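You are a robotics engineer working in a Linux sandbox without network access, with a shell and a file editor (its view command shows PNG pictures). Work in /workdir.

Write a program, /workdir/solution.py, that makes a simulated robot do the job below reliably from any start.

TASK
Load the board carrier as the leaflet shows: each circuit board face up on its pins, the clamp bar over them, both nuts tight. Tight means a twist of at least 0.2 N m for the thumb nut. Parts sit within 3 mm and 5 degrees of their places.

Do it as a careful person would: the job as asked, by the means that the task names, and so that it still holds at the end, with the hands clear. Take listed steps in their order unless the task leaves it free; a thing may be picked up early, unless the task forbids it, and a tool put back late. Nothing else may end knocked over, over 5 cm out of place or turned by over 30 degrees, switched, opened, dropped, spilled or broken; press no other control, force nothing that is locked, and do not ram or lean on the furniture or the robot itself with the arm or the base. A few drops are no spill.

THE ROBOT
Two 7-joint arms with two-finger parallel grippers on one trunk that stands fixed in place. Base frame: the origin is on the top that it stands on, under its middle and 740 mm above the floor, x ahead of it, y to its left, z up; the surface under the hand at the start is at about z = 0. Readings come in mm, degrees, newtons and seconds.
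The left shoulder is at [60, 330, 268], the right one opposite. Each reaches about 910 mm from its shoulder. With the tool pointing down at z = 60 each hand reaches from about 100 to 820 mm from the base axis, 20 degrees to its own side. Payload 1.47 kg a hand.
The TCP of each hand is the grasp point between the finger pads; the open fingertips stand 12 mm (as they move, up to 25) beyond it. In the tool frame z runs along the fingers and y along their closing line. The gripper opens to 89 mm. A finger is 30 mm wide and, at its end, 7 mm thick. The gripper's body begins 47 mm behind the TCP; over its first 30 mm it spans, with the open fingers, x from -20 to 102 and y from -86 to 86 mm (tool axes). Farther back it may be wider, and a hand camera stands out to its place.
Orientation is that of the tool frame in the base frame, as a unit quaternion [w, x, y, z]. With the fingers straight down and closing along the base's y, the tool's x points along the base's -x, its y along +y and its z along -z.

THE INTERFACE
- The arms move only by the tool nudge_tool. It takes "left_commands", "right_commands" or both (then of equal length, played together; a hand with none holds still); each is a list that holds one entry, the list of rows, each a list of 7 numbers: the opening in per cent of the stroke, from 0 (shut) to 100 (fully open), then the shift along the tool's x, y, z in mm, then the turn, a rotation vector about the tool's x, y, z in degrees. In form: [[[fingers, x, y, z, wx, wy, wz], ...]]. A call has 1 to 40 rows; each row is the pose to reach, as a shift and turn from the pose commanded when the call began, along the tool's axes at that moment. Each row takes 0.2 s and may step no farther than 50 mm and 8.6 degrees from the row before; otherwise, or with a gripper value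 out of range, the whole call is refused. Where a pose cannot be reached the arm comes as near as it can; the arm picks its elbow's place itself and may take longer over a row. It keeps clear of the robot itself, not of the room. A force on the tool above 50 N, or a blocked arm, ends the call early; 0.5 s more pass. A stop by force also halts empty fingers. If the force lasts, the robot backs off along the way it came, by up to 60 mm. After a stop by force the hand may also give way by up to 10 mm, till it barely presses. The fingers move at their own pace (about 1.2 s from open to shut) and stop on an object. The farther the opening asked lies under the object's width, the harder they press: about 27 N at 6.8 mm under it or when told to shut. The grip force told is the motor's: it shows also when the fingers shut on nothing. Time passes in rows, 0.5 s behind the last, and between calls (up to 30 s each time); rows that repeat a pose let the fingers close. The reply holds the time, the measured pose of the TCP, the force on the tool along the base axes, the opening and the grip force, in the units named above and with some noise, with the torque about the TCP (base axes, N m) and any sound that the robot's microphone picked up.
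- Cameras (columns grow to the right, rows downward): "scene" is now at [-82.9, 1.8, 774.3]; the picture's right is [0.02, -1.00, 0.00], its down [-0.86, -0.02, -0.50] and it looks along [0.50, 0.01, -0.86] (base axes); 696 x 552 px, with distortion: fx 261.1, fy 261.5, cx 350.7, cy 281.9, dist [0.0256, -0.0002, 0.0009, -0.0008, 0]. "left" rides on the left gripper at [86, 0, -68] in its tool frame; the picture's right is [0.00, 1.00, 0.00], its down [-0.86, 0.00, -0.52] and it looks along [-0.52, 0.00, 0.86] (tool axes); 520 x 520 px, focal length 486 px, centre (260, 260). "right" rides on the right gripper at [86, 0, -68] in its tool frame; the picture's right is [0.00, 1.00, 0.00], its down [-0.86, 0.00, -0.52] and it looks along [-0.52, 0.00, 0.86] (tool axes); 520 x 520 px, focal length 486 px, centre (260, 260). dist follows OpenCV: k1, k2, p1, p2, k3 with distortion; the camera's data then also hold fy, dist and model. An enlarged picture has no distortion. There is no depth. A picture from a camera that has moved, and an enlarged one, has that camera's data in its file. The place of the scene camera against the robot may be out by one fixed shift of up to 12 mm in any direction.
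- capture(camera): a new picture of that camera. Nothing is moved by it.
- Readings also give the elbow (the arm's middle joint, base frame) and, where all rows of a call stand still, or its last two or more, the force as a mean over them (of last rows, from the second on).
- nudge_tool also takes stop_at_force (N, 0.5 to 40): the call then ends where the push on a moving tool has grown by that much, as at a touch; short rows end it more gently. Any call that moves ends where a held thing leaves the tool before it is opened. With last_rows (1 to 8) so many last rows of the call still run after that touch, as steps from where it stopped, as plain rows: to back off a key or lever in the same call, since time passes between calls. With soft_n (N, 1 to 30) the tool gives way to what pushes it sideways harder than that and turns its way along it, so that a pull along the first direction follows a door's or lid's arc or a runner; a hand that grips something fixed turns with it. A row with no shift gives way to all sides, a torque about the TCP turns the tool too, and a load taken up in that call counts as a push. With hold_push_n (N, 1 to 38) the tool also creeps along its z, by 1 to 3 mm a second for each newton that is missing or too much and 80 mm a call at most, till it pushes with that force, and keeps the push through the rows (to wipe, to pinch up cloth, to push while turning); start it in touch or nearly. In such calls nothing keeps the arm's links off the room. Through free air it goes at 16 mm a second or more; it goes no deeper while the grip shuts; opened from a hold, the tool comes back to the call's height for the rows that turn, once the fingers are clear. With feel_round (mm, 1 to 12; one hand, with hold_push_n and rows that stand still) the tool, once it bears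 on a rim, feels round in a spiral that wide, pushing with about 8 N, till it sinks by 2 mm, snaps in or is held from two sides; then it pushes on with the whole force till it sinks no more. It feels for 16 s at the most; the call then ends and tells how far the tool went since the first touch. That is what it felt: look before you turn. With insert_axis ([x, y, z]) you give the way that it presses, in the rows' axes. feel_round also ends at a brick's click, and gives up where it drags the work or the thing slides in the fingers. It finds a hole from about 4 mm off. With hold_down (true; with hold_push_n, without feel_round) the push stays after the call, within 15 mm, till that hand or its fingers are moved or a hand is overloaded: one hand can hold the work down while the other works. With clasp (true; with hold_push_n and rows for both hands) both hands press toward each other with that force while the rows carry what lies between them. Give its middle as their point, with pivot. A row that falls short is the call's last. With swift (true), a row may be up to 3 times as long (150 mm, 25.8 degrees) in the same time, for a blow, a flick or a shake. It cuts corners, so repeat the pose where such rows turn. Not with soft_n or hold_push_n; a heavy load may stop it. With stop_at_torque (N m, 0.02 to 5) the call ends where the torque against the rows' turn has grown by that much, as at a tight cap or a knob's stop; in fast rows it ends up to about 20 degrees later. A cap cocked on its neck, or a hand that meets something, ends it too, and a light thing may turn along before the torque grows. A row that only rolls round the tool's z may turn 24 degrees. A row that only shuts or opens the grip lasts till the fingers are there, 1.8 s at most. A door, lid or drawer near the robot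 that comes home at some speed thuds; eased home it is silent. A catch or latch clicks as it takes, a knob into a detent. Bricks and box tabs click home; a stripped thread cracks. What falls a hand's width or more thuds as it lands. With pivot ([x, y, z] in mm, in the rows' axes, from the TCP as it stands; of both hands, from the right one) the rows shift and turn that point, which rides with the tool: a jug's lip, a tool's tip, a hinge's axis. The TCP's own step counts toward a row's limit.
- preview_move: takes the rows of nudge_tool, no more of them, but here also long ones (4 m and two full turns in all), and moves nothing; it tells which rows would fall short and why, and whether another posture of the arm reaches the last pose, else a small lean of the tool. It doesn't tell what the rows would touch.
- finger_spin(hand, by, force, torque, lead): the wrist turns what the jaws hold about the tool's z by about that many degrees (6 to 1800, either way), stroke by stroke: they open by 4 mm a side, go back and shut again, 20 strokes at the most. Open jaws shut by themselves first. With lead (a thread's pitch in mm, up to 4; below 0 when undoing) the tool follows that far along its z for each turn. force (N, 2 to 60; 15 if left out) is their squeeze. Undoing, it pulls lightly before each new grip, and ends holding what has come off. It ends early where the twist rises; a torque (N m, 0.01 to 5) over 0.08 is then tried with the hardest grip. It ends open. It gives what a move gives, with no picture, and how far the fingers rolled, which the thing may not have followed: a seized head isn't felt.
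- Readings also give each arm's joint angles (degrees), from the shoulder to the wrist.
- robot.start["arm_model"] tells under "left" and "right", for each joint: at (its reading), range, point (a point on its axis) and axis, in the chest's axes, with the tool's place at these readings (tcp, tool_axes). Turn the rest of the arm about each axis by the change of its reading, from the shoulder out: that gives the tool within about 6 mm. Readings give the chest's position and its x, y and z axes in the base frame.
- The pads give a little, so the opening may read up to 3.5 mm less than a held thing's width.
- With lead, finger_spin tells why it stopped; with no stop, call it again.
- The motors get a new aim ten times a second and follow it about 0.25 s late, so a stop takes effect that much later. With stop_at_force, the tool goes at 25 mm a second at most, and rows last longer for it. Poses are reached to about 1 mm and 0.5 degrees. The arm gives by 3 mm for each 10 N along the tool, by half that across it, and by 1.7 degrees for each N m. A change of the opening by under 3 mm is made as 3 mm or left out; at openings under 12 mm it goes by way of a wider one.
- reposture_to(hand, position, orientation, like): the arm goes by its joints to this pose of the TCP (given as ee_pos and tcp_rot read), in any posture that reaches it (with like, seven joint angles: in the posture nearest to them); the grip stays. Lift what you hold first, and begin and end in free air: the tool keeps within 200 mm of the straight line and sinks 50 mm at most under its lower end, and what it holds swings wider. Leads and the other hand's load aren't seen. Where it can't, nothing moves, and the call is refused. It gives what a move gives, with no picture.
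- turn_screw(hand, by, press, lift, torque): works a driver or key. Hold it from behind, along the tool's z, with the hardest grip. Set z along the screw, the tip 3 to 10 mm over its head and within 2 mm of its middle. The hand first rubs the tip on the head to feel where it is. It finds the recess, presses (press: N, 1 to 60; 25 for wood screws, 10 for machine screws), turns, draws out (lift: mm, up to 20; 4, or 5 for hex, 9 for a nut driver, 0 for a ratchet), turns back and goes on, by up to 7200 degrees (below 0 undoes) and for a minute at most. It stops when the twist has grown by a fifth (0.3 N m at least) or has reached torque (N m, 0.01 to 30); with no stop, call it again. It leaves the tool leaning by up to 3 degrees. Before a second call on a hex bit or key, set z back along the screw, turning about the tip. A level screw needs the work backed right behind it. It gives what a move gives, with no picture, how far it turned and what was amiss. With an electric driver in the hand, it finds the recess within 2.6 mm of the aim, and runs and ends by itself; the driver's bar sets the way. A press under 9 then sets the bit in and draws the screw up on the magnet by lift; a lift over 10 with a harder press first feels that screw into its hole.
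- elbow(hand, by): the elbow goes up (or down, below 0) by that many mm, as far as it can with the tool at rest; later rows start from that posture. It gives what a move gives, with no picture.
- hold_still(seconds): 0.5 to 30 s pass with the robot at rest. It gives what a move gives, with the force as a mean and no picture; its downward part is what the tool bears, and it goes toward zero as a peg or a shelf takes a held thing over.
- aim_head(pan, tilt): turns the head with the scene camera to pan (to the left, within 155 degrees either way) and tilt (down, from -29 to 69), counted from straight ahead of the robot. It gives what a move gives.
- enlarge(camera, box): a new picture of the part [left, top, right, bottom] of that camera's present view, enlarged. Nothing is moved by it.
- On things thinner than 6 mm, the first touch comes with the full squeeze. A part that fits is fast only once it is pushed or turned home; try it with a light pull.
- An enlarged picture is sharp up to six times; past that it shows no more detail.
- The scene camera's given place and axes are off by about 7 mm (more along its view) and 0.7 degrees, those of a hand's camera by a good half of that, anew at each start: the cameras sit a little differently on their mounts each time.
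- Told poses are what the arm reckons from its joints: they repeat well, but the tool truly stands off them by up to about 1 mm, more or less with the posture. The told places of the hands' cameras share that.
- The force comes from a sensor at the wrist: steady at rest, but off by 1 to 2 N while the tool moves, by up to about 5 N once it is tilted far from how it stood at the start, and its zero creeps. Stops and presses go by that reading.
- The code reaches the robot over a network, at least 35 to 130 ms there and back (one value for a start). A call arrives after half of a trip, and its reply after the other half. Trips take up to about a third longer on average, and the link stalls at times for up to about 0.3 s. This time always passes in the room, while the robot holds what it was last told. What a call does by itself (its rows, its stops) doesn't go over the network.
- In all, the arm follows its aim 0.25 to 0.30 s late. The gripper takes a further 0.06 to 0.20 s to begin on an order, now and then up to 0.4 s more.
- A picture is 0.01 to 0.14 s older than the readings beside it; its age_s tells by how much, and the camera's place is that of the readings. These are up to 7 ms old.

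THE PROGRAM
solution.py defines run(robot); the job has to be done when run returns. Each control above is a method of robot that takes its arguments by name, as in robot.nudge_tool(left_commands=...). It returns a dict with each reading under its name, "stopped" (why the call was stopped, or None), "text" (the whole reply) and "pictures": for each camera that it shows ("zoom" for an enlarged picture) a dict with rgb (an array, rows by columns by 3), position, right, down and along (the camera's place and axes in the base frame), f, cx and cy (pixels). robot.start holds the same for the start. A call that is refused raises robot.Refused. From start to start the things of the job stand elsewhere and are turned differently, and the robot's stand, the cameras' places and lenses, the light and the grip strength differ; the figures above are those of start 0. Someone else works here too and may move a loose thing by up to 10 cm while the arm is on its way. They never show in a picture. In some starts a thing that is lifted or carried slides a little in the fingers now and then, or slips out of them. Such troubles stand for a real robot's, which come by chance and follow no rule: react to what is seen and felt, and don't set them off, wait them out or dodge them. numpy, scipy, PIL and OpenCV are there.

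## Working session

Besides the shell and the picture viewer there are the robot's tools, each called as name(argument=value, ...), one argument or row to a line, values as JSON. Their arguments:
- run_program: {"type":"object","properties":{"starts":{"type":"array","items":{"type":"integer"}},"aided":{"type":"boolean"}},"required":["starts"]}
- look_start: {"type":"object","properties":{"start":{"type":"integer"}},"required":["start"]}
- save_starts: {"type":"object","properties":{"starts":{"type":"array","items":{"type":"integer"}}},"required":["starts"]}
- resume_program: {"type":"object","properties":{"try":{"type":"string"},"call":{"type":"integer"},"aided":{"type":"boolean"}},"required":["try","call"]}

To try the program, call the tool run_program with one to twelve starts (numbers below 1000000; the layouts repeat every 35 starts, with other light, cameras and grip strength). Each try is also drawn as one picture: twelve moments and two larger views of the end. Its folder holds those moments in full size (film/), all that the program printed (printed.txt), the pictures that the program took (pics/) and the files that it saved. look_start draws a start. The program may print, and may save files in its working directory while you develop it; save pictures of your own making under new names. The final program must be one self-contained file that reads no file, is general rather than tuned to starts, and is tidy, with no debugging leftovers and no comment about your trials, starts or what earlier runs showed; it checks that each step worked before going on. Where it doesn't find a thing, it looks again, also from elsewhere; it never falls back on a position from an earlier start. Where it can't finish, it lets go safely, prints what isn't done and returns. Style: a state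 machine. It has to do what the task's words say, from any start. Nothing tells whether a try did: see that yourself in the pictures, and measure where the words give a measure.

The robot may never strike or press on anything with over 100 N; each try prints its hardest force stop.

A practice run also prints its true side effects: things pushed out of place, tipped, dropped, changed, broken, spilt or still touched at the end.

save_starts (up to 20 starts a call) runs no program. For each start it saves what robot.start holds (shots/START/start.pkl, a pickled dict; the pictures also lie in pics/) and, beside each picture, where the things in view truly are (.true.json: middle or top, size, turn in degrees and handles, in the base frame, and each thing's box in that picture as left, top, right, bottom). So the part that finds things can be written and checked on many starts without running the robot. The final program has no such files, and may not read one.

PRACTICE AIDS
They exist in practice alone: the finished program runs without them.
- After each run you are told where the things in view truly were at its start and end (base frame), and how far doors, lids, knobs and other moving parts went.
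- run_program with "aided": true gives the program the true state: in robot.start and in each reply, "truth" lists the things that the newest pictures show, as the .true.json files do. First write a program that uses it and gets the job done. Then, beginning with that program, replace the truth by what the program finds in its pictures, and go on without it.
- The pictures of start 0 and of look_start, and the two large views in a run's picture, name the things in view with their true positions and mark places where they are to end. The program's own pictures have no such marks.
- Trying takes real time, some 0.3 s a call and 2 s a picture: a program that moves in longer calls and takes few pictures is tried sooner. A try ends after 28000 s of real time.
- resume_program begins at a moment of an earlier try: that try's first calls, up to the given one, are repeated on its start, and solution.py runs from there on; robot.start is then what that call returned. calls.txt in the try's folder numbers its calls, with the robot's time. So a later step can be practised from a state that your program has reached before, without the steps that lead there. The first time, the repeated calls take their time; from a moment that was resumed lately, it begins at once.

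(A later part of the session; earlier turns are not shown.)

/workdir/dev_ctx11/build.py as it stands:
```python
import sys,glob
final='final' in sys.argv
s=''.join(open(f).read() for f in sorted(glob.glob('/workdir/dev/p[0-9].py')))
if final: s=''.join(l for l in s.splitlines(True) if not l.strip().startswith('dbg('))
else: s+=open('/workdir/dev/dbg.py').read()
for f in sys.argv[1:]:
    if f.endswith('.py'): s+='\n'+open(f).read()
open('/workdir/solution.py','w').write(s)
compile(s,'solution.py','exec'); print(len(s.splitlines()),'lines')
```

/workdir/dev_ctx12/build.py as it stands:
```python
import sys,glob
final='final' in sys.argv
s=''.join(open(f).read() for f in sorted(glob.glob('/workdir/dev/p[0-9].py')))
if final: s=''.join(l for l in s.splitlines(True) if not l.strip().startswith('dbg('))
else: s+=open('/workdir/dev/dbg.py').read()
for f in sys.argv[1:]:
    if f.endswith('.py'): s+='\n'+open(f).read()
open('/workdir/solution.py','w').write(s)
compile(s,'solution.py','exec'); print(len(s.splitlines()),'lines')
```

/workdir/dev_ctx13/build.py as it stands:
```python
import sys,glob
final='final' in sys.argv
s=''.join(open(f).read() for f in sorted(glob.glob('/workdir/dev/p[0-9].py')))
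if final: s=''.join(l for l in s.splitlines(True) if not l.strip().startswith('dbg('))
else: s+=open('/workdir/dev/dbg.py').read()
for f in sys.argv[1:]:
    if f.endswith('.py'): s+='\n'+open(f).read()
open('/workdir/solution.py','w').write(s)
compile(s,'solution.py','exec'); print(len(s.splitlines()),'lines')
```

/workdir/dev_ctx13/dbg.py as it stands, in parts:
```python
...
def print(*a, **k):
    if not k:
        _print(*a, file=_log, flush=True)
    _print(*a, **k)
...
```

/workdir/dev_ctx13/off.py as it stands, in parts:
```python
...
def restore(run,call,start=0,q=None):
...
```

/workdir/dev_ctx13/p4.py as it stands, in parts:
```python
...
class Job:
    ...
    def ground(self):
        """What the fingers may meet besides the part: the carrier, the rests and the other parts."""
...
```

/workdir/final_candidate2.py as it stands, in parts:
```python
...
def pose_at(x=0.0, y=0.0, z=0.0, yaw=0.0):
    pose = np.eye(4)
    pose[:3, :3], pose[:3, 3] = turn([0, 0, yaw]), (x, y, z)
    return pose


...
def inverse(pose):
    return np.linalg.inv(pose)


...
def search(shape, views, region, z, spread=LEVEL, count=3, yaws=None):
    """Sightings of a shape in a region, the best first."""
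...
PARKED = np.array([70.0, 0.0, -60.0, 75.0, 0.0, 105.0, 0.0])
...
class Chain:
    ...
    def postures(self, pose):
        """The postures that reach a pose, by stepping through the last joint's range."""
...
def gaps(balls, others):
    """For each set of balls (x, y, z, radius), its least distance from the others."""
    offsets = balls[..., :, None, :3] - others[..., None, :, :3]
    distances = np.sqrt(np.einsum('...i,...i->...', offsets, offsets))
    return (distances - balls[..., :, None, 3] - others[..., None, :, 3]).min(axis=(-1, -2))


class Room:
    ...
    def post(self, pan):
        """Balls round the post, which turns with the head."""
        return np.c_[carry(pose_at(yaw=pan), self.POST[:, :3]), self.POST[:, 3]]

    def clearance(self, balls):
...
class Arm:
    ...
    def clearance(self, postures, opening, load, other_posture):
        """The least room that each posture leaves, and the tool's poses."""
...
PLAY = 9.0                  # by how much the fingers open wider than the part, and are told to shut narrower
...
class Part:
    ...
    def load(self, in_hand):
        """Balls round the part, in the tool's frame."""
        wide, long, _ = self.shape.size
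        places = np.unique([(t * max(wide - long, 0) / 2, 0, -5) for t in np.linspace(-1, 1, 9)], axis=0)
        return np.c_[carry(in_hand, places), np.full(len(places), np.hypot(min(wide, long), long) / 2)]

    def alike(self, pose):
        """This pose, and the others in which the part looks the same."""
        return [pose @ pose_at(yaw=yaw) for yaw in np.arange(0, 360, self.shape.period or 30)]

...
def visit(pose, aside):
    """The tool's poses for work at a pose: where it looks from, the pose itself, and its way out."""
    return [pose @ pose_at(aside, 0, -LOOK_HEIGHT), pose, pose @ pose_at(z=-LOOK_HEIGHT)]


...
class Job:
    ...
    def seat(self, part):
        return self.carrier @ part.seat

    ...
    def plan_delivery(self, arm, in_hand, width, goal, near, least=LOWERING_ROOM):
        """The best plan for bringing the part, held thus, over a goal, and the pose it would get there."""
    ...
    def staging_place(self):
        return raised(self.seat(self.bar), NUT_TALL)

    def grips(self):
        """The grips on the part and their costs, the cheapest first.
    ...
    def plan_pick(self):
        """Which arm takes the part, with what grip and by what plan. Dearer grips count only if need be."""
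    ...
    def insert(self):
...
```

View /workdir/runs/059_start429/film.png

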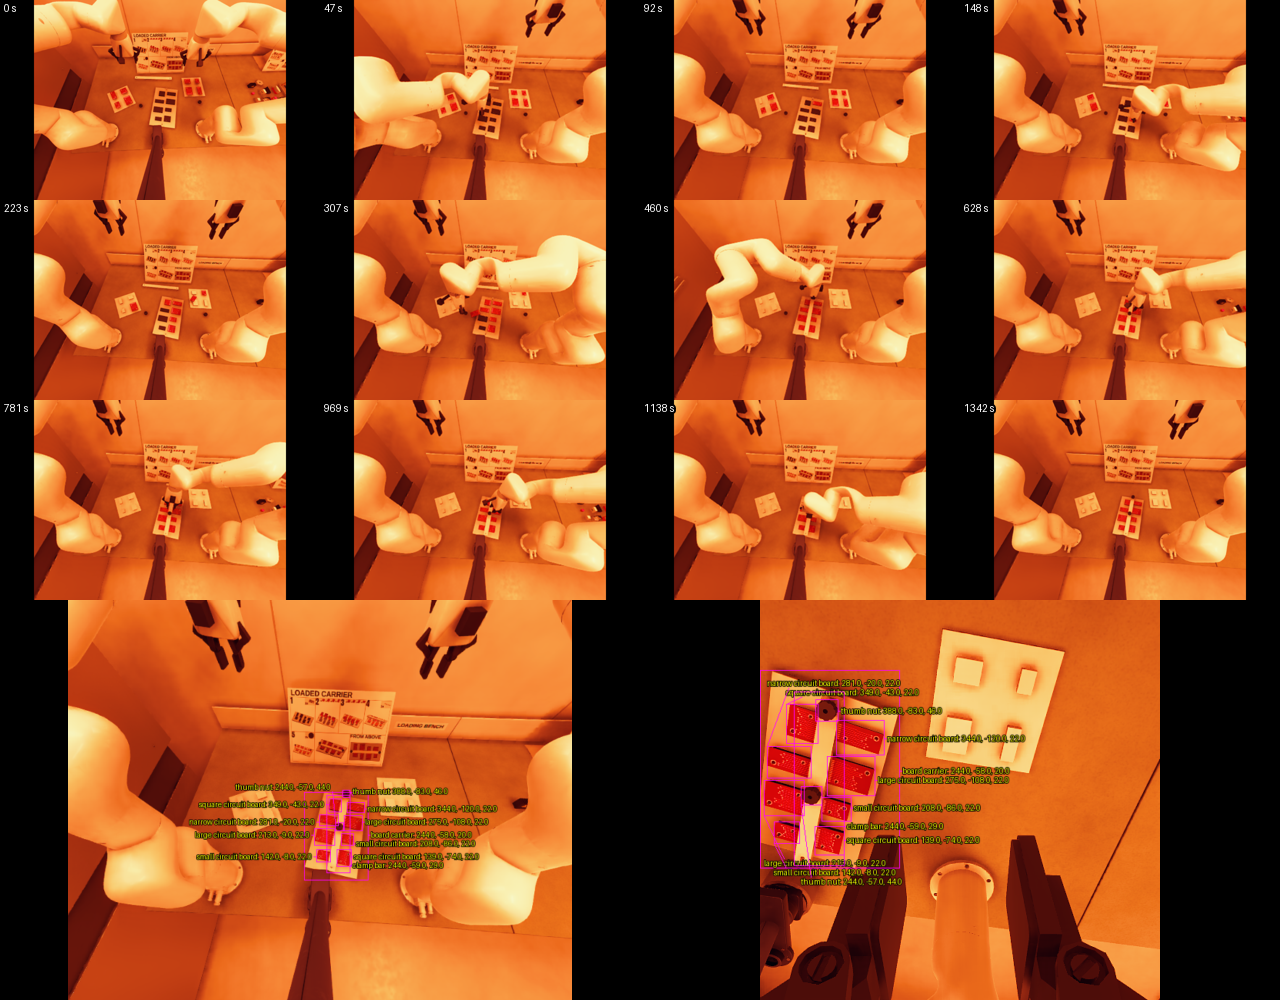

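```bash
cd /workdir; grep -h -A1 "APPROACH \(first\|second\) nut" runs/050_start324/log.txt runs/050_start341/log.txt | grep -v "^--" | cut -c1-200; grep -c aim_head runs/059_start429/calls.txt runs/050_start324/calls.txt; python - <<'EOF'
import json,glob
import numpy as np
for run in ('059_start429','050_start324','059_start446','050_start341'):
    print(run,[round(float(np.degrees(np.arctan2(*json.load(open(f))['along'][1::-1])))) for f in sorted(glob.glob(f'/workdir/runs/{run}/pics/*_scene.json'))])
EOF
python dev/build.py >/dev/null; cat > dev/t_429.py <<'EOF'
import sys,re; sys.path.insert(0,'/workdir/dev')
from off import *
for run in ('050_start324','050_start341'):
  call=int(re.search(r'STATE APPROACH second nut t=\d+ call (\d+)',open(f'/workdir/runs/{run}/log.txt').read())[1])
  for dx in (0,-1,1):
   for staged in (0,1):
    job=restore(run,call); job.tried=[]; p=job.part
    job.carrier=pose_at(dx)@job.carrier; job.rig.room.carrier=job.carrier
    if staged: p.place=job.staging_place()
    grip=[g for c,g in job.grips() if g.way[1]==0 and g.width][0]; ih=inverse(grip.pose); load=p.load(ih)
    res={}
    for arm in job.arms:
        rooms=[]
        for pose in p.alike(job.seat(p)):
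            r=[]
            for v in visit(pose@inverse(ih),-30):
                ps=arm.chain.postures(v)
                r.append(round(float(arm.clearance(ps,grip.width+PLAY,load,PARKED)[0].max()),1) if len(ps) else -99)
            rooms.append(r)
        pl,_=job.plan_delivery(arm,ih,grip.width,job.seat(p),PARKED)
        res[arm.side[0]]=(max(rooms,key=min),pl and round(pl.cost,1))
    a,g,pl=job.plan_pick()
    print(run,'pan',job.rig.room.pan,'dx',dx,'staged',staged,res,'->',a.side,g.way)
EOF
python dev/t_429.py 2>&1 | grep -v "^ *pick" | cut -c1-220; cp final_candidate2.py solution.py
```

```text
STATE APPROACH first nut t=325 call 211
   pick [(-0.1, 'left', (240, 0, 0), 0.2), (-0.1, 'left', (210, 0, 0), 0.2), (0.1, 'left', (180, 0, 0), 0.2), (0.2, 'left', (150, 0, 0), 0.2)]
STATE APPROACH second nut t=405 call 251
   pick [(3.3, 'right', (270, 0, 0), 0.2), (3.4, 'right', (300, 0, 0), 0.2), (3.4, 'right', (240, 0, 0), 0.2), (3.5, 'right', (330, 0, 0), 0.2)]
STATE APPROACH first nut t=560 call 330
   pick [(-1.1, 'right', (180, 0, 0), 0.2), (-1.0, 'right', (150, 0, 0), 0.2), (-0.7, 'right', (120, 0, 0), 0.2), (-0.5, 'left', (90, 0, 0), 0.2)]
STATE APPROACH second nut t=645 call 383
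   pick [(1.5, 'left', (330, 0, 0), 0.2), (1.9, 'right', (330, 0, 0), 0.2), (2.7, 'left', (300, 0, 0), 0.2), (2.8, 'right', (120, 0, 0), 0.2)]
STATE APPROACH first nut t=317 call 210
   pick [(-0.8, 'left', (300, 0, 0), 0.2), (-0.7, 'left', (270, 0, 0), 0.2), (-0.6, 'left', (240, 0, 0), 0.2), (-0.4, 'left', (210, 0, 0), 0.2)]
STATE APPROACH second nut t=516 call 307
   pick [(4.9, 'right', (150, -15, 0), 3.9), (4.9, 'right', (120, -15, 0), 3.9), (5.4, 'right', (180, -15, 0), 3.9), (5.6, 'right', (90, -15, 0), 3.9)]
STATE APPROACH second nut t=548 call 323
   pick [(1.7, 'right', (240, 0, 0), 0.2), (1.9, 'right', (210, 0, 0), 0.2), (2.0, 'right', (180, 0, 0), 0.2), (2.1, 'right', (270, 0, 0), 0.2)]
STATE APPROACH second nut t=777 call 462
   pick [(0.0, 'left', (0, 0, 0), 0.2), (0.7, 'left', (30, 0, 0), 0.2), (1.1, 'right', (0, 0, 0), 0.2), (1.3, 'left', (330, 0, 0), 0.2)]
STATE APPROACH first nut t=840 call 501
   pick [(-0.9, 'left', (60, 0, 0), 0.2), (-0.6, 'right', (150, 0, 0), 0.2), (-0.6, 'left', (30, 0, 0), 0.2), (-0.3, 'right', (120, 0, 0), 0.2)]
STATE APPROACH second nut t=938 call 567
   pick [(-0.2, 'left', (300, 0, 0), 0.2), (0.7, 'left', (330, 0, 0), 0.2), (1.4, 'left', (270, 0, 0), 0.2), (1.5, 'right', (300, 0, 0), 0.2)]
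runs/059_start429/calls.txt:1
runs/050_start324/calls.txt:2
059_start429 [-2, 3, 3, 3, 3]
050_start324 [5, 3, 35, 35]
059_start446 [-15, 3, 3]
050_start341 [-11, 3, 3]
050_start324 pan 35 dx 0 staged 0 {'l': ([32.3, 14.5, 25.1], np.float64(3.1)), 'r': ([32.3, 14.6, 25.0], np.float64(1.2))} -> right (270, 0, 0)
050_start324 pan 35 dx 0 staged 1 {'l': ([32.3, 14.5, 25.1], np.float64(3.1)), 'r': ([32.3, 14.6, 25.0], np.float64(1.2))} -> right (90, 0, 0)
050_start324 pan 35 dx -1 staged 0 {'l': ([31.6, 13.9, 24.1], np.float64(3.4)), 'r': ([31.6, 13.9, 24.1], np.float64(1.3))} -> right (270, 0, 0)
050_start324 pan 35 dx -1 staged 1 {'l': ([31.6, 13.9, 24.1], np.float64(3.4)), 'r': ([31.6, 13.9, 24.1], np.float64(1.3))} -> right (90, 0, 0)
050_start324 pan 35 dx 1 staged 0 {'l': ([33.1, 14.9, 26.0], np.float64(3.0)), 'r': ([33.1, 15.0, 25.9], np.float64(1.1))} -> right (270, 0, 0)
050_start324 pan 35 dx 1 staged 1 {'l': ([33.1, 14.9, 26.0], np.float64(3.0)), 'r': ([33.1, 15.0, 25.9], np.float64(1.1))} -> right (90, 0, 0)
050_start341 pan 3.0 dx 0 staged 0 {'l': ([48.8, 17.9, 27.0], np.float64(1.7)), 'r': ([48.8, 17.4, 27.0], np.float64(0.8))} -> right (150, -15, 0)
050_start341 pan 3.0 dx 0 staged 1 {'l': ([48.8, 17.9, 27.0], np.float64(1.7)), 'r': ([48.8, 17.4, 27.0], np.float64(0.8))} -> right (150, 0, 0)
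050_start341 pan 3.0 dx -1 staged 0 {'l': ([47.9, 17.1, 26.2], np.float64(1.8)), 'r': ([17.1, 16.7, 26.3], np.float64(1.0))} -> right (150, -15, 0)
050_start341 pan 3.0 dx -1 staged 1 {'l': ([47.9, 17.1, 26.2], np.float64(1.8)), 'r': ([17.1, 16.7, 26.3], np.float64(1.0))} -> right (150, 0, 0)
050_start341 pan 3.0 dx 1 staged 0 {'l': ([49.7, 18.6, 27.7], np.float64(1.6)), 'r': ([49.7, 18.2, 27.7], np.float64(0.7))} -> right (150, -15, 0)
050_start341 pan 3.0 dx 1 staged 1 {'l': ([49.7, 18.6, 27.7], np.float64(1.6)), 'r': ([49.7, 18.2, 27.7], np.float64(0.7))} -> right (150, 0, 0)
```

```bash
cd /workdir && sed -n '/    def photograph/,/    def bench/p' dev/p4.py | grep -v "dbg("; python dev/build.py >/dev/null; cat > dev/t_pan.py <<'EOF'
import sys,re,glob; sys.path.insert(0,'/workdir/dev')
from off import *
runs={}
for R in sorted(glob.glob('/workdir/runs/0[345]*_start*')):
    try: L=open(R+'/log.txt').read()
    except Exception: continue
    if 'RESUMED' in L or 'STATE SURVEY' not in L or 'WIND second nut' not in L or 'APPROACH narrow board on pad 1' not in L: continue
    runs[int(R.split('start')[-1])%35]=R
for k,R in sorted(runs.items()):
    run=R.split('/')[-1]
    call=int(re.search(r'STATE APPROACH second nut t=\d+ call (\d+)',open(R+'/log.txt').read())[1])
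    job=restore(run,call); room=job.rig.room
    studs=np.array([(*job.seat(n)[:2,3],97,0) for n in job.nuts])
    G=[round(float(gaps(studs,room.post(p)))) for p in (3,20,-20,35,-35,50,-50)]
    if G[0]<80:
        nut=min(job.nuts,key=lambda n:np.linalg.norm(job.seat(n)[:2,3])); job.part=nut; nut.form='nut'; nut.place=job.staging_place()
        grip=nut.grip((0,0,0),job.ground()); ih=inverse(grip.pose); out=[]; used=room.pan
        for pan in (3,20,-20,35,-35):
            room.pan=pan
            c=[job.plan_delivery(a,ih,grip.width,job.seat(nut),PARKED)[0] for a in job.arms]
            out.append(min([round(float(x.cost),1) for x in c if x],default=None))
        print(k,run,'used',used,job.seat(nut)[:2,3].round(),G,out)
EOF
python dev/t_pan.py 2>&1 | cut -c1-200; cp final_candidate2.py solution.py
```

```text
    def photograph(self):
        """The scene camera's whole view, and the bench in three enlarged pieces."""
        whole = View(self.rig.picture('scene'))
        views = [whole]
        for y in (-330, 40, 410):
            pixels = whole.project(np.array([(x, y + dy, 0) for x in (60, 700) for dy in (-210, 210)]))
            box = np.r_[np.maximum(pixels.min(0), 0), np.minimum(pixels.max(0), whole.clear.shape[::-1])]
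            views.append(View(self.rig.picture('scene', box)))
        for view in views:
            view.camera = view.told @ (np.eye(4) if self.scene_error is None else self.scene_error)
        return views

    def survey(self):
        """Clear the view and find the carrier."""
        calibrated, room, left = self.scene_error is not None, self.rig.room, self.rig.arms['left']
        if not calibrated:
            room.cabinet = max(room.cabinet, (left.balls(left.posture) @ (0, 1, 0, 1)).max() + 15)
        for arm in self.arms:
            arm.park()
        if not calibrated:
            self.rig.call('aim_head', pan=room.pan, tilt=60 + 4 * (self.setbacks % 3))
        self.scene = self.photograph()
        shape, views = self.carrier_shape(), self.scene[1:]
        shapes = [shape, carrier_shape(range(len(PADS)))] if calibrated else []
        found = [fit(each, self.carrier, views, RESTING, 6.0) for each in shapes]
        if all(sighting.score < 0.8 for sighting in found):
            found += search(shape, views, self.bench(), PLATE_TOP, RESTING if calibrated else SCENE)
        best = max(found, key=lambda sighting: sighting.score, default=None)
        if best is None or best.score < 0.65:
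            raise Setback("the carrier isn't seen")
        self.carrier = level(best.pose, PLATE_TOP) if calibrated else best.pose
        if calibrated:
            return State.LOCATE
        return State.SURVEY if self.turn_post_away() else State.CALIBRATE

    def turn_post_away(self):
        """Choose another pan if the post's bracket would be in the way of turning a nut."""
        room = self.rig.room
        studs = np.array([(*self.seat(nut)[:2, 3], 97, 0) for nut in self.nuts])
        pan = next((pan for pan in (room.pan, 20, -20, 35, -35) if gaps(studs, room.post(pan)) > 54), room.pan)
        changed, room.pan = pan != room.pan, pan
        return changed

    def map_room(self):
        """Note what the arms must keep off. Gives whether all of it was seen."""
        room, view = self.rig.room, self.scene[0]
        edge, leaflet = find_bench_edge(view), find_leaflet(view, self.bench())
        room.cabinet = room.cabinet if edge is None else edge
        room.leaflet = room.leaflet if leaflet is None else leaflet
        return edge is not None and leaflet is not None

    def calibrate(self):
        """Learn how the three cameras sit, from their views of the empty carrier."""
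        if not self.map_room() and self.setbacks < 2:
            raise Setback("the leaflet or the bench's edge isn't seen")
        seen, self.carrier = self.carrier, level(self.carrier, PLATE_TOP)
        for arm in self.arms[::-1]:
            self.arm = arm
            self.calibrate_hand()
        self.scene_error = inverse(self.scene[0].told) @ self.carrier @ inverse(seen) @ self.scene[0].camera
        for view in self.scene:
            view.camera = view.told @ self.scene_error
        self.map_room()
        for part in self.parts:
            part.place = pose_at(y=400 * part.side) @ self.seat(part)
        self.setbacks = 0
        return State.LOCATE

    def calibrate_hand(self):
        arm, plans = self.arm, []
        for yaw in range(0, 360, 20):
            pose = pose_at(*self.carrier[:2, 3], 165 + 10 * self.setbacks, yaw) @ FINGERS_DOWN @ pose_at(x=70)
            plans += filter(None, [arm.plan([pose], STROKE)])
        plans = sorted((plan for plan in plans if plan.cost < 4), key=lambda plan: plan.posture[6])
        if len(plans) < 5:
            raise Setback(f"the {arm.side} hand can't get round the carrier")
        shape, views, poses = self.carrier_shape(), [], []
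        for index in np.linspace(0, len(plans) - 1, 4).round().astype(int):
            arm.travel(plans[index])
            view = arm.look()
            found = search(shape, [view], around(self.carrier, 50), PLATE_TOP, SCENE, 1,
                           yaw_of(self.carrier) + np.arange(-4, 5))
            if found and found[0].score > 0.75:
                views.append(view)
                poses.append(found[0].pose)
        if len(views) < 3:
            raise Setback(f"the {arm.side} camera doesn't show the carrier")
        sighting, mount = calibrate(shape, PLATE_TOP, views, poses)
        if sighting.score < 0.75:
            raise Setback(f"the {arm.side} camera can't be calibrated")
        arm.mount, self.carrier = mount, sighting.pose

    def bench(self):
9 050_start324 used 35 [ 99. -34.] [31, 43, 33, 58, 29, 66, 36] [None, 2.4, None, 1.2, None]
22 050_start337 used 3.0 [129.  53.] [64, 66, 77, 64, 91, 67, 99] [-0.6, 0.5, -0.7, 0.4, -1.3]
26 050_start341 used 3.0 [111. -64.] [59, 74, 53, 89, 54, 89, 53] [0.8, -0.3, 0.9, -0.8, 1.1]
27 050_start342 used 3.0 [128.  65.] [70, 69, 85, 69, 100, 70, 104] [-1.5, -0.7, -1.7, 0.4, -1.6]
```

```bash
cd /workdir; ls; grep -n "turn_post_away" -n dev/*.py; sed -n '/def turn_post_away/,/^    def /p' dev/p4.py; wc -l dev/p*.py solution.py
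```

```text
dev
dev_ctx10
dev_ctx11
dev_ctx12
dev_ctx13
dev_ctx4
dev_ctx5
dev_ctx7
dev_ctx8
dev_ctx9
final_candidate.py
final_candidate2.py
m0.png
m1.png
m2.png
m415.png
m418.png
ns1.txt
ns2.txt
nutfeat.pkl
nutset
o1.txt
o2.txt
o3.txt
pics
runs
s1.txt
s2.txt
shots
solution.py
start0
tab.py
v.png
v2.png
dev/p4.py:272:        return State.SURVEY if self.turn_post_away() else State.CALIBRATE
dev/p4.py:274:    def turn_post_away(self):
dev/t_dry.py:40:            s.turn_post_away(); s.note.append('pan%d'%s.rig.room.pan)
    def turn_post_away(self):
        """Choose another pan if the post's bracket would be in the way of turning a nut."""
        room = self.rig.room
        studs = np.array([(*self.seat(nut)[:2, 3], 97, 0) for nut in self.nuts])
        pan = next((pan for pan in (room.pan, 20, -20, 35, -35) if gaps(studs, room.post(pan)) > 54), room.pan)
        changed, room.pan = pan != room.pan, pan
        return changed

    def map_room(self):
   288 dev/p1.py
   311 dev/p2.py
   396 dev/p3.py
   911 dev/p4.py
  1874 solution.py
  3780 total
```

```bash
cd /workdir; sed -n 150,480p dev/p4.py
```

```text
        return [pose @ pose_at(yaw=yaw) for yaw in np.arange(0, 360, self.shape.period or 30)]

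    def off(self, pose, other):
        """By how many mm and degrees two poses of the part differ."""
        step = min((as_step(inverse(other) @ each) for each in self.alike(pose)), key=lambda s: abs(s[5]))
        return np.linalg.norm(step[:3]), np.linalg.norm(step[3:] if self.shape.period else step[3:5])


def visit(pose, aside):
    """The tool's poses for work at a pose: where it looks from, the pose itself, and its way out."""
    return [pose @ pose_at(aside, 0, -LOOK_HEIGHT), pose, pose @ pose_at(z=-LOOK_HEIGHT)]


class State(Enum):
    SURVEY = auto()
    CALIBRATE = auto()
    LOCATE = auto()
    CHOOSE = auto()
    REVIEW = auto()
    HUNT = auto()
    APPROACH = auto()
    DRAG = auto()
    GRASP = auto()
    CARRY = auto()
    INSERT = auto()
    STAGE = auto()
    TURN_OVER = auto()
    WIND = auto()
    VERIFY = auto()
    RECOVER = auto()
    PUT_BACK = auto()
    FINISH = auto()


class Job:
    """The state machine. Each state is the method of its name, and gives the next state."""

    def __init__(self, robot):
        self.state, self.rig = State.SURVEY, Rig(robot)
        self.arms = list(self.rig.arms.values())
        self.parts = [Part(f'{kind} board on pad {index + 1}', kind, pad_seat(index), side)
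                      for index, (kind, _, _, side) in enumerate(PADS)]
        self.parts += [Part('clamp bar', 'bar', BAR_SEAT), Part('first nut', 'nut', nut_seat(-1)),
                       Part('second nut', 'nut', nut_seat(1))]
        self.boards, self.bar, self.nuts = self.parts[:-3], self.parts[-3], self.parts[-2:]
        self.part = self.arm = self.grip = self.in_hand = self.carrier = self.scene_error = None
        self.scene, self.reviewed = [], False
        self.misses = []        # kinds and places where a close look found no such part
        self.unsearched = []    # spots that the hunt for the part has yet to look at
        self.tried = []         # the ways in which the part has been gone for, and where
        self.setbacks = 0
        self.free_twist = 0.0   # what the torque sensor reads with open fingers

    def run(self):
        while self.state is not State.FINISH and self.rig.readings['clock'] < MOST_TIME:
            dbg('state', self.state, self)
            step = self.state.name.lower()
            try:
                self.state = getattr(self, step)()
            except (Setback, cv2.error, np.linalg.LinAlgError) as setback:
                print(f'{step}: {setback}')
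                self.setbacks += 1
                self.state = State.RECOVER if self.setbacks <= PATIENCE else State.FINISH
        dbg('state', State.FINISH, self)
        self.finish()

    def seat(self, part):
        return self.carrier @ part.seat

    def carrier_shape(self):
        return carrier_shape([i for i, board in enumerate(self.boards) if board.done])

    def ground(self):
        """What the fingers may meet besides the part: the carrier, the rests and the other parts."""
        boxes = [(self.carrier, CARRIER_SIZE)] + [(level(self.seat(nut), STUD_TOP), (6, 6)) for nut in self.nuts]
        for board in self.boards:
            size, pad = np.array(BOARD_SIZES[board.kind]), level(self.seat(board), PAD_TOP)
            boxes += [(pad, size - PAD_INSET)]
            boxes += [(pad @ pose_at(*hole, PIN_TOP - PAD_TOP), (6, 6)) for hole in board_holes(*size)]
            if board.home is not None:
                boxes += [(level(board.home, REST_PLATE), REST_CELL),
                          (level(board.home, REST_TOP), size - REST_INSET)]
        return Ground(boxes + [(part.place, part.shape.size[:2]) for part in self.parts
                               if part is not self.part and part.home is not None])

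    # ------------------------------------------------------------ finding

    def photograph(self):
        """The scene camera's whole view, and the bench in three enlarged pieces."""
        whole = View(self.rig.picture('scene'))
        views = [whole]
        for y in (-330, 40, 410):
            pixels = whole.project(np.array([(x, y + dy, 0) for x in (60, 700) for dy in (-210, 210)]))
            box = np.r_[np.maximum(pixels.min(0), 0), np.minimum(pixels.max(0), whole.clear.shape[::-1])]
            views.append(View(self.rig.picture('scene', box)))
        for view in views:
            view.camera = view.told @ (np.eye(4) if self.scene_error is None else self.scene_error)
            dbg('view', 'scene', view)
        return views

    def survey(self):
        """Clear the view and find the carrier."""
        calibrated, room, left = self.scene_error is not None, self.rig.room, self.rig.arms['left']
        if not calibrated:
            room.cabinet = max(room.cabinet, (left.balls(left.posture) @ (0, 1, 0, 1)).max() + 15)
        for arm in self.arms:
            arm.park()
        if not calibrated:
            self.rig.call('aim_head', pan=room.pan, tilt=60 + 4 * (self.setbacks % 3))
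        self.scene = self.photograph()
        shape, views = self.carrier_shape(), self.scene[1:]
        shapes = [shape, carrier_shape(range(len(PADS)))] if calibrated else []
        found = [fit(each, self.carrier, views, RESTING, 6.0) for each in shapes]
        if all(sighting.score < 0.8 for sighting in found):
            found += search(shape, views, self.bench(), PLATE_TOP, RESTING if calibrated else SCENE)
        best = max(found, key=lambda sighting: sighting.score, default=None)
        dbg('fit', 'carrier', shape, best, self.scene[2])
        if best is None or best.score < 0.65:
            raise Setback("the carrier isn't seen")
        self.carrier = level(best.pose, PLATE_TOP) if calibrated else best.pose
        if calibrated:
            return State.LOCATE
        return State.SURVEY if self.turn_post_away() else State.CALIBRATE

    def turn_post_away(self):
        """Choose another pan if the post's bracket would be in the way of turning a nut."""
        room = self.rig.room
        studs = np.array([(*self.seat(nut)[:2, 3], 97, 0) for nut in self.nuts])
        pan = next((pan for pan in (room.pan, 20, -20, 35, -35) if gaps(studs, room.post(pan)) > 54), room.pan)
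        changed, room.pan = pan != room.pan, pan
        return changed

    def map_room(self):
        """Note what the arms must keep off. Gives whether all of it was seen."""
        room, view = self.rig.room, self.scene[0]
        edge, leaflet = find_bench_edge(view), find_leaflet(view, self.bench())
        room.cabinet = room.cabinet if edge is None else edge
        room.leaflet = room.leaflet if leaflet is None else leaflet
        dbg('print', 'room', room.cabinet, room.leaflet is not None and as_step(level(room.leaflet, 0)))
        return edge is not None and leaflet is not None

    def calibrate(self):
        """Learn how the three cameras sit, from their views of the empty carrier."""
        if not self.map_room() and self.setbacks < 2:
            raise Setback("the leaflet or the bench's edge isn't seen")
        seen, self.carrier = self.carrier, level(self.carrier, PLATE_TOP)
        for arm in self.arms[::-1]:
            self.arm = arm
            self.calibrate_hand()
        self.scene_error = inverse(self.scene[0].told) @ self.carrier @ inverse(seen) @ self.scene[0].camera
        dbg('print', 'scene error', as_step(self.scene_error))
        for view in self.scene:
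            view.camera = view.told @ self.scene_error
        self.map_room()
        for part in self.parts:
            part.place = pose_at(y=400 * part.side) @ self.seat(part)
        self.setbacks = 0
        return State.LOCATE

    def calibrate_hand(self):
        arm, plans = self.arm, []
        for yaw in range(0, 360, 20):
            pose = pose_at(*self.carrier[:2, 3], 165 + 10 * self.setbacks, yaw) @ FINGERS_DOWN @ pose_at(x=70)
            plans += filter(None, [arm.plan([pose], STROKE)])
        plans = sorted((plan for plan in plans if plan.cost < 4), key=lambda plan: plan.posture[6])
        if len(plans) < 5:
            raise Setback(f"the {arm.side} hand can't get round the carrier")
        shape, views, poses = self.carrier_shape(), [], []
        for index in np.linspace(0, len(plans) - 1, 4).round().astype(int):
            arm.travel(plans[index])
            view = arm.look()
            found = search(shape, [view], around(self.carrier, 50), PLATE_TOP, SCENE, 1,
                           yaw_of(self.carrier) + np.arange(-4, 5))
            if found and found[0].score > 0.75:
                views.append(view)
                poses.append(found[0].pose)
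        if len(views) < 3:
            raise Setback(f"the {arm.side} camera doesn't show the carrier")
        sighting, mount = calibrate(shape, PLATE_TOP, views, poses)
        dbg('fit', 'carrier', shape, sighting, views[0])
        dbg('print', 'mount', arm.side, as_step(mount))
        if sighting.score < 0.75:
            raise Setback(f"the {arm.side} camera can't be calibrated")
        arm.mount, self.carrier = mount, sighting.pose

    def bench(self):
        """The region in which the parts may lie."""
        cabinet = self.rig.room.cabinet
        return 70, 700, max(cabinet - BENCH_WIDE, -580), min(cabinet, 660)

    def leaflet_body(self):
        """The leaflet's corners, in a list that is empty if it wasn't found. Its pictures look like parts."""
        leaflet = self.rig.room.leaflet
        return [] if leaflet is None else [carry(leaflet, LEAFLET.corners() + (0, LEAFLET_LONG / 2, 0))]

    def locate(self):
        """Find the loose parts in the scene camera's views."""
        self.rig.room.carrier = self.carrier
        for part in self.parts:
            part.place = self.seat(part) if part.done else part.place
        fitted = [carry(part.place, part.shape.corners(3)) for part in self.parts if part.done]
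        views = [view.without(self.leaflet_body() + fitted) for view in self.scene[1:]]
        loose = [part for part in self.parts if not part.done]
        kinds = sorted({part.kind for part in loose})
        found = [(sighting, kind) for kind in kinds
                 for sighting in search(SHAPES[kind], views, self.bench(), HANDLING[kind].tops[0], RESTING, 6)]
        dbg('print', 'found', [(k[:3], *np.round(as_step(s.pose)[[0, 1, 5]]).astype(int).tolist(), round(float(s.score), 2)) for s, k in found if s.score > 0.8])
        known, poses = list(self.misses), {kind: [] for kind in kinds}
        for sighting, kind in sorted(found, key=lambda pair: -pair[0].score):
            rivals = [place for other, place in known if (other == 'bar') == (kind == 'bar')]
            if sighting.score > 0.85 and sighting.seen > 0.5 and all(apart(sighting.pose, r) > 24 for r in rivals):
                poses[kind].append(sighting.pose)
                known.append((kind, sighting.pose))
        for kind in kinds:
            parts = [part for part in loose if part.kind == kind]
            distances = np.array([[apart(part.place, pose) for pose in poses[kind]] for part in parts])
            pairs = dict(zip(*linear_sum_assignment(distances)))
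            for index, part in enumerate(parts):
                part.seen = False
                if index in pairs:
                    part.note(poses[kind][pairs[index]], kind)
        return State.CHOOSE

    def review(self):
        """Before the bar covers them, check that all the boards are still in their seats."""
        self.survey()
        views = [view.without([carry(self.bar.place, self.bar.shape.corners(3))]) for view in self.scene[1:]]
        for board in self.boards:
            sighting = fit(board.shape, self.seat(board), views, LEVEL, 4.0)
            dbg('print', 'review', board.name, sighting.score, sighting.seen, board.off(sighting.pose, self.seat(board)))
            board.done = sighting.score > 0.7 and board.off(sighting.pose, self.seat(board))[0] < 2.5
        self.reviewed = all(board.done for board in self.boards)
        return State.LOCATE

    def candidates(self, view, near, radius):
        """Sightings of the part, however it lies, within a radius of a pose; each with its form."""
        part = self.part
        family = self.nuts if part in self.nuts else self.boards if part in self.boards else []
        others = [other for other in family if other is not part and (other.done or other.seen)]
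        view = view.without(self.leaflet_body())
        alone = view.without([carry(other.place, other.shape.corners(3)) for other in others])
        if part in self.boards:     # it may lie on top of the others
            for other in others:
                view.hide_edges(other.shape, fit(other.shape, other.place, [view], LEVEL).pose)
        else:
            view = alone
        for reach in (2.5, 9.0):
            yield fit(part.shape, part.place, [view], part.handling.lying, reach), part.form or part.kind
        for form in (form for form in HANDLING if form.startswith(part.kind)):
            shape, spread = SHAPES[form], HANDLING[form].lying
            if part in self.boards:
                yield from ((fit(shape, pose, [view], spread), form) for pose in red_patches(shape, alone))
            if part not in self.boards or form == part.kind:    # by its outline, a board's back looks like a pad
                yield from ((sighting, form) for top in HANDLING[form].tops
                            for sighting in search(shape, [view], around(near, radius), top, spread))

    def sight(self, view, near, radius):
        """Look for the part in a hand's view and note how it lies. Gives whether it is there."""
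        part, ground, believed = self.part, self.ground(), []
        for sighting, form in self.candidates(view, near, radius):
            pose, handling = sighting.pose, HANDLING[form]
            depths = ground.depths(carry(pose, SHAPES[form].underside()))
            astray = max(-depths.max(), np.percentile(depths, 80))      # afloat, or sunk in the ground
            merit = sighting.score - 0.012 * max(astray - 2, 0) - 0.2 * (1 - sighting.seen) * (part is not self.bar)
            expected = part.seen and (apart(pose, near) < 12 if part in self.nuts else
                                      form == part.form and max(part.off(pose, near)) < 5)
            dbg('candidate', form, sighting, merit)
            if merit > (handling.fair if expected else handling.good) and sighting.seen > 0.45:
                believed.append((merit - handling.handicap, pose, form))
                if expected and believed[-1][0] > 0.95:
                    break
        dbg('sightings', view)
        if not believed:
            return False
        merit, pose, form = max(believed, key=itemgetter(0))
        if tilt_of(pose) < 3:
            top = next((top for top in HANDLING[form].tops if abs(top - pose[2, 3]) < 2), pose[2, 3])
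            pose = level(fit(SHAPES[form], level(pose, top), [view], LEVEL, 1.8).pose, top)
        dbg('fit', form.replace(' ', '_'), SHAPES[form], Sighting(pose, merit, 1), view)
        part.note(pose, form)
        return True

    def hunt(self):
        """Look for the part with the hands' cameras: where it was from three sides, then all over the bench."""
        _, _, right, left = self.bench()
        if not self.unsearched:
            spots = [pose_at(x, y) for x in (170, 370, 570) for y in np.linspace(right + 100, left - 100, 6)]
            self.unsearched = 3 * [self.part.place] + sorted(spots, key=lambda spot: apart(spot, self.part.place))
        while self.unsearched:
            spot, looks = self.unsearched.pop(0), []
            for arm, aside in product(self.arms, (0, 40, -40, 80, -80, 130, -130, 180)):
                heading = 120 * len(self.unsearched) + 50 * self.setbacks + aside
                plan = arm.plan([pose_at(*spot[:2, 3], 210, heading) @ FINGERS_DOWN @ pose_at(x=80)], STROKE)
                looks += [(plan.cost + apart(spot, arm.base) / 150 + abs(aside) / 20, plan, arm)] if plan else []
            if not looks:
                continue
            _, plan, self.arm = min(looks, key=itemgetter(0))
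            self.arm.set_opening(STROKE)
            self.arm.travel(plan)
            if self.sight(self.arm.look(), spot, 150):
                self.misses = []
                return State.APPROACH
        raise Setback(f"the {self.part.name} isn't seen anywhere")

    def doubt(self, why):
        """Stop believing in the part's place."""
        self.part.seen = False
        self.misses.append((self.part.kind, self.part.place))
        return Setback(f'the {self.part.name} {why}')

    # ------------------------------------------------------------ taking

    def choose(self):
        waiting = [part for part in self.parts if not part.done] + [nut for nut in self.nuts if not nut.tight]
        if not waiting:
            return State.FINISH
        self.part = waiting[0]
        if self.part is self.bar and not self.reviewed:
            return State.REVIEW
        if self.part.done:
            self.part.note(self.seat(self.part), self.part.kind)
        return State.APPROACH if self.part.seen else State.HUNT

    def on_stud(self, pose):
        return (self.part.form == 'nut' and apart(pose, self.seat(self.part)) < 9
                and tilt_of(pose) < 10 and BAR_TOP + 12 < pose[2, 3] < STUD_TOP + 25)

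    def stroke_cost(self, arm, width, posture):
        """What it costs that a nut can't be turned far from this posture."""
        return -arm.free_roll(1, width + PLAY, posture) / 100
```

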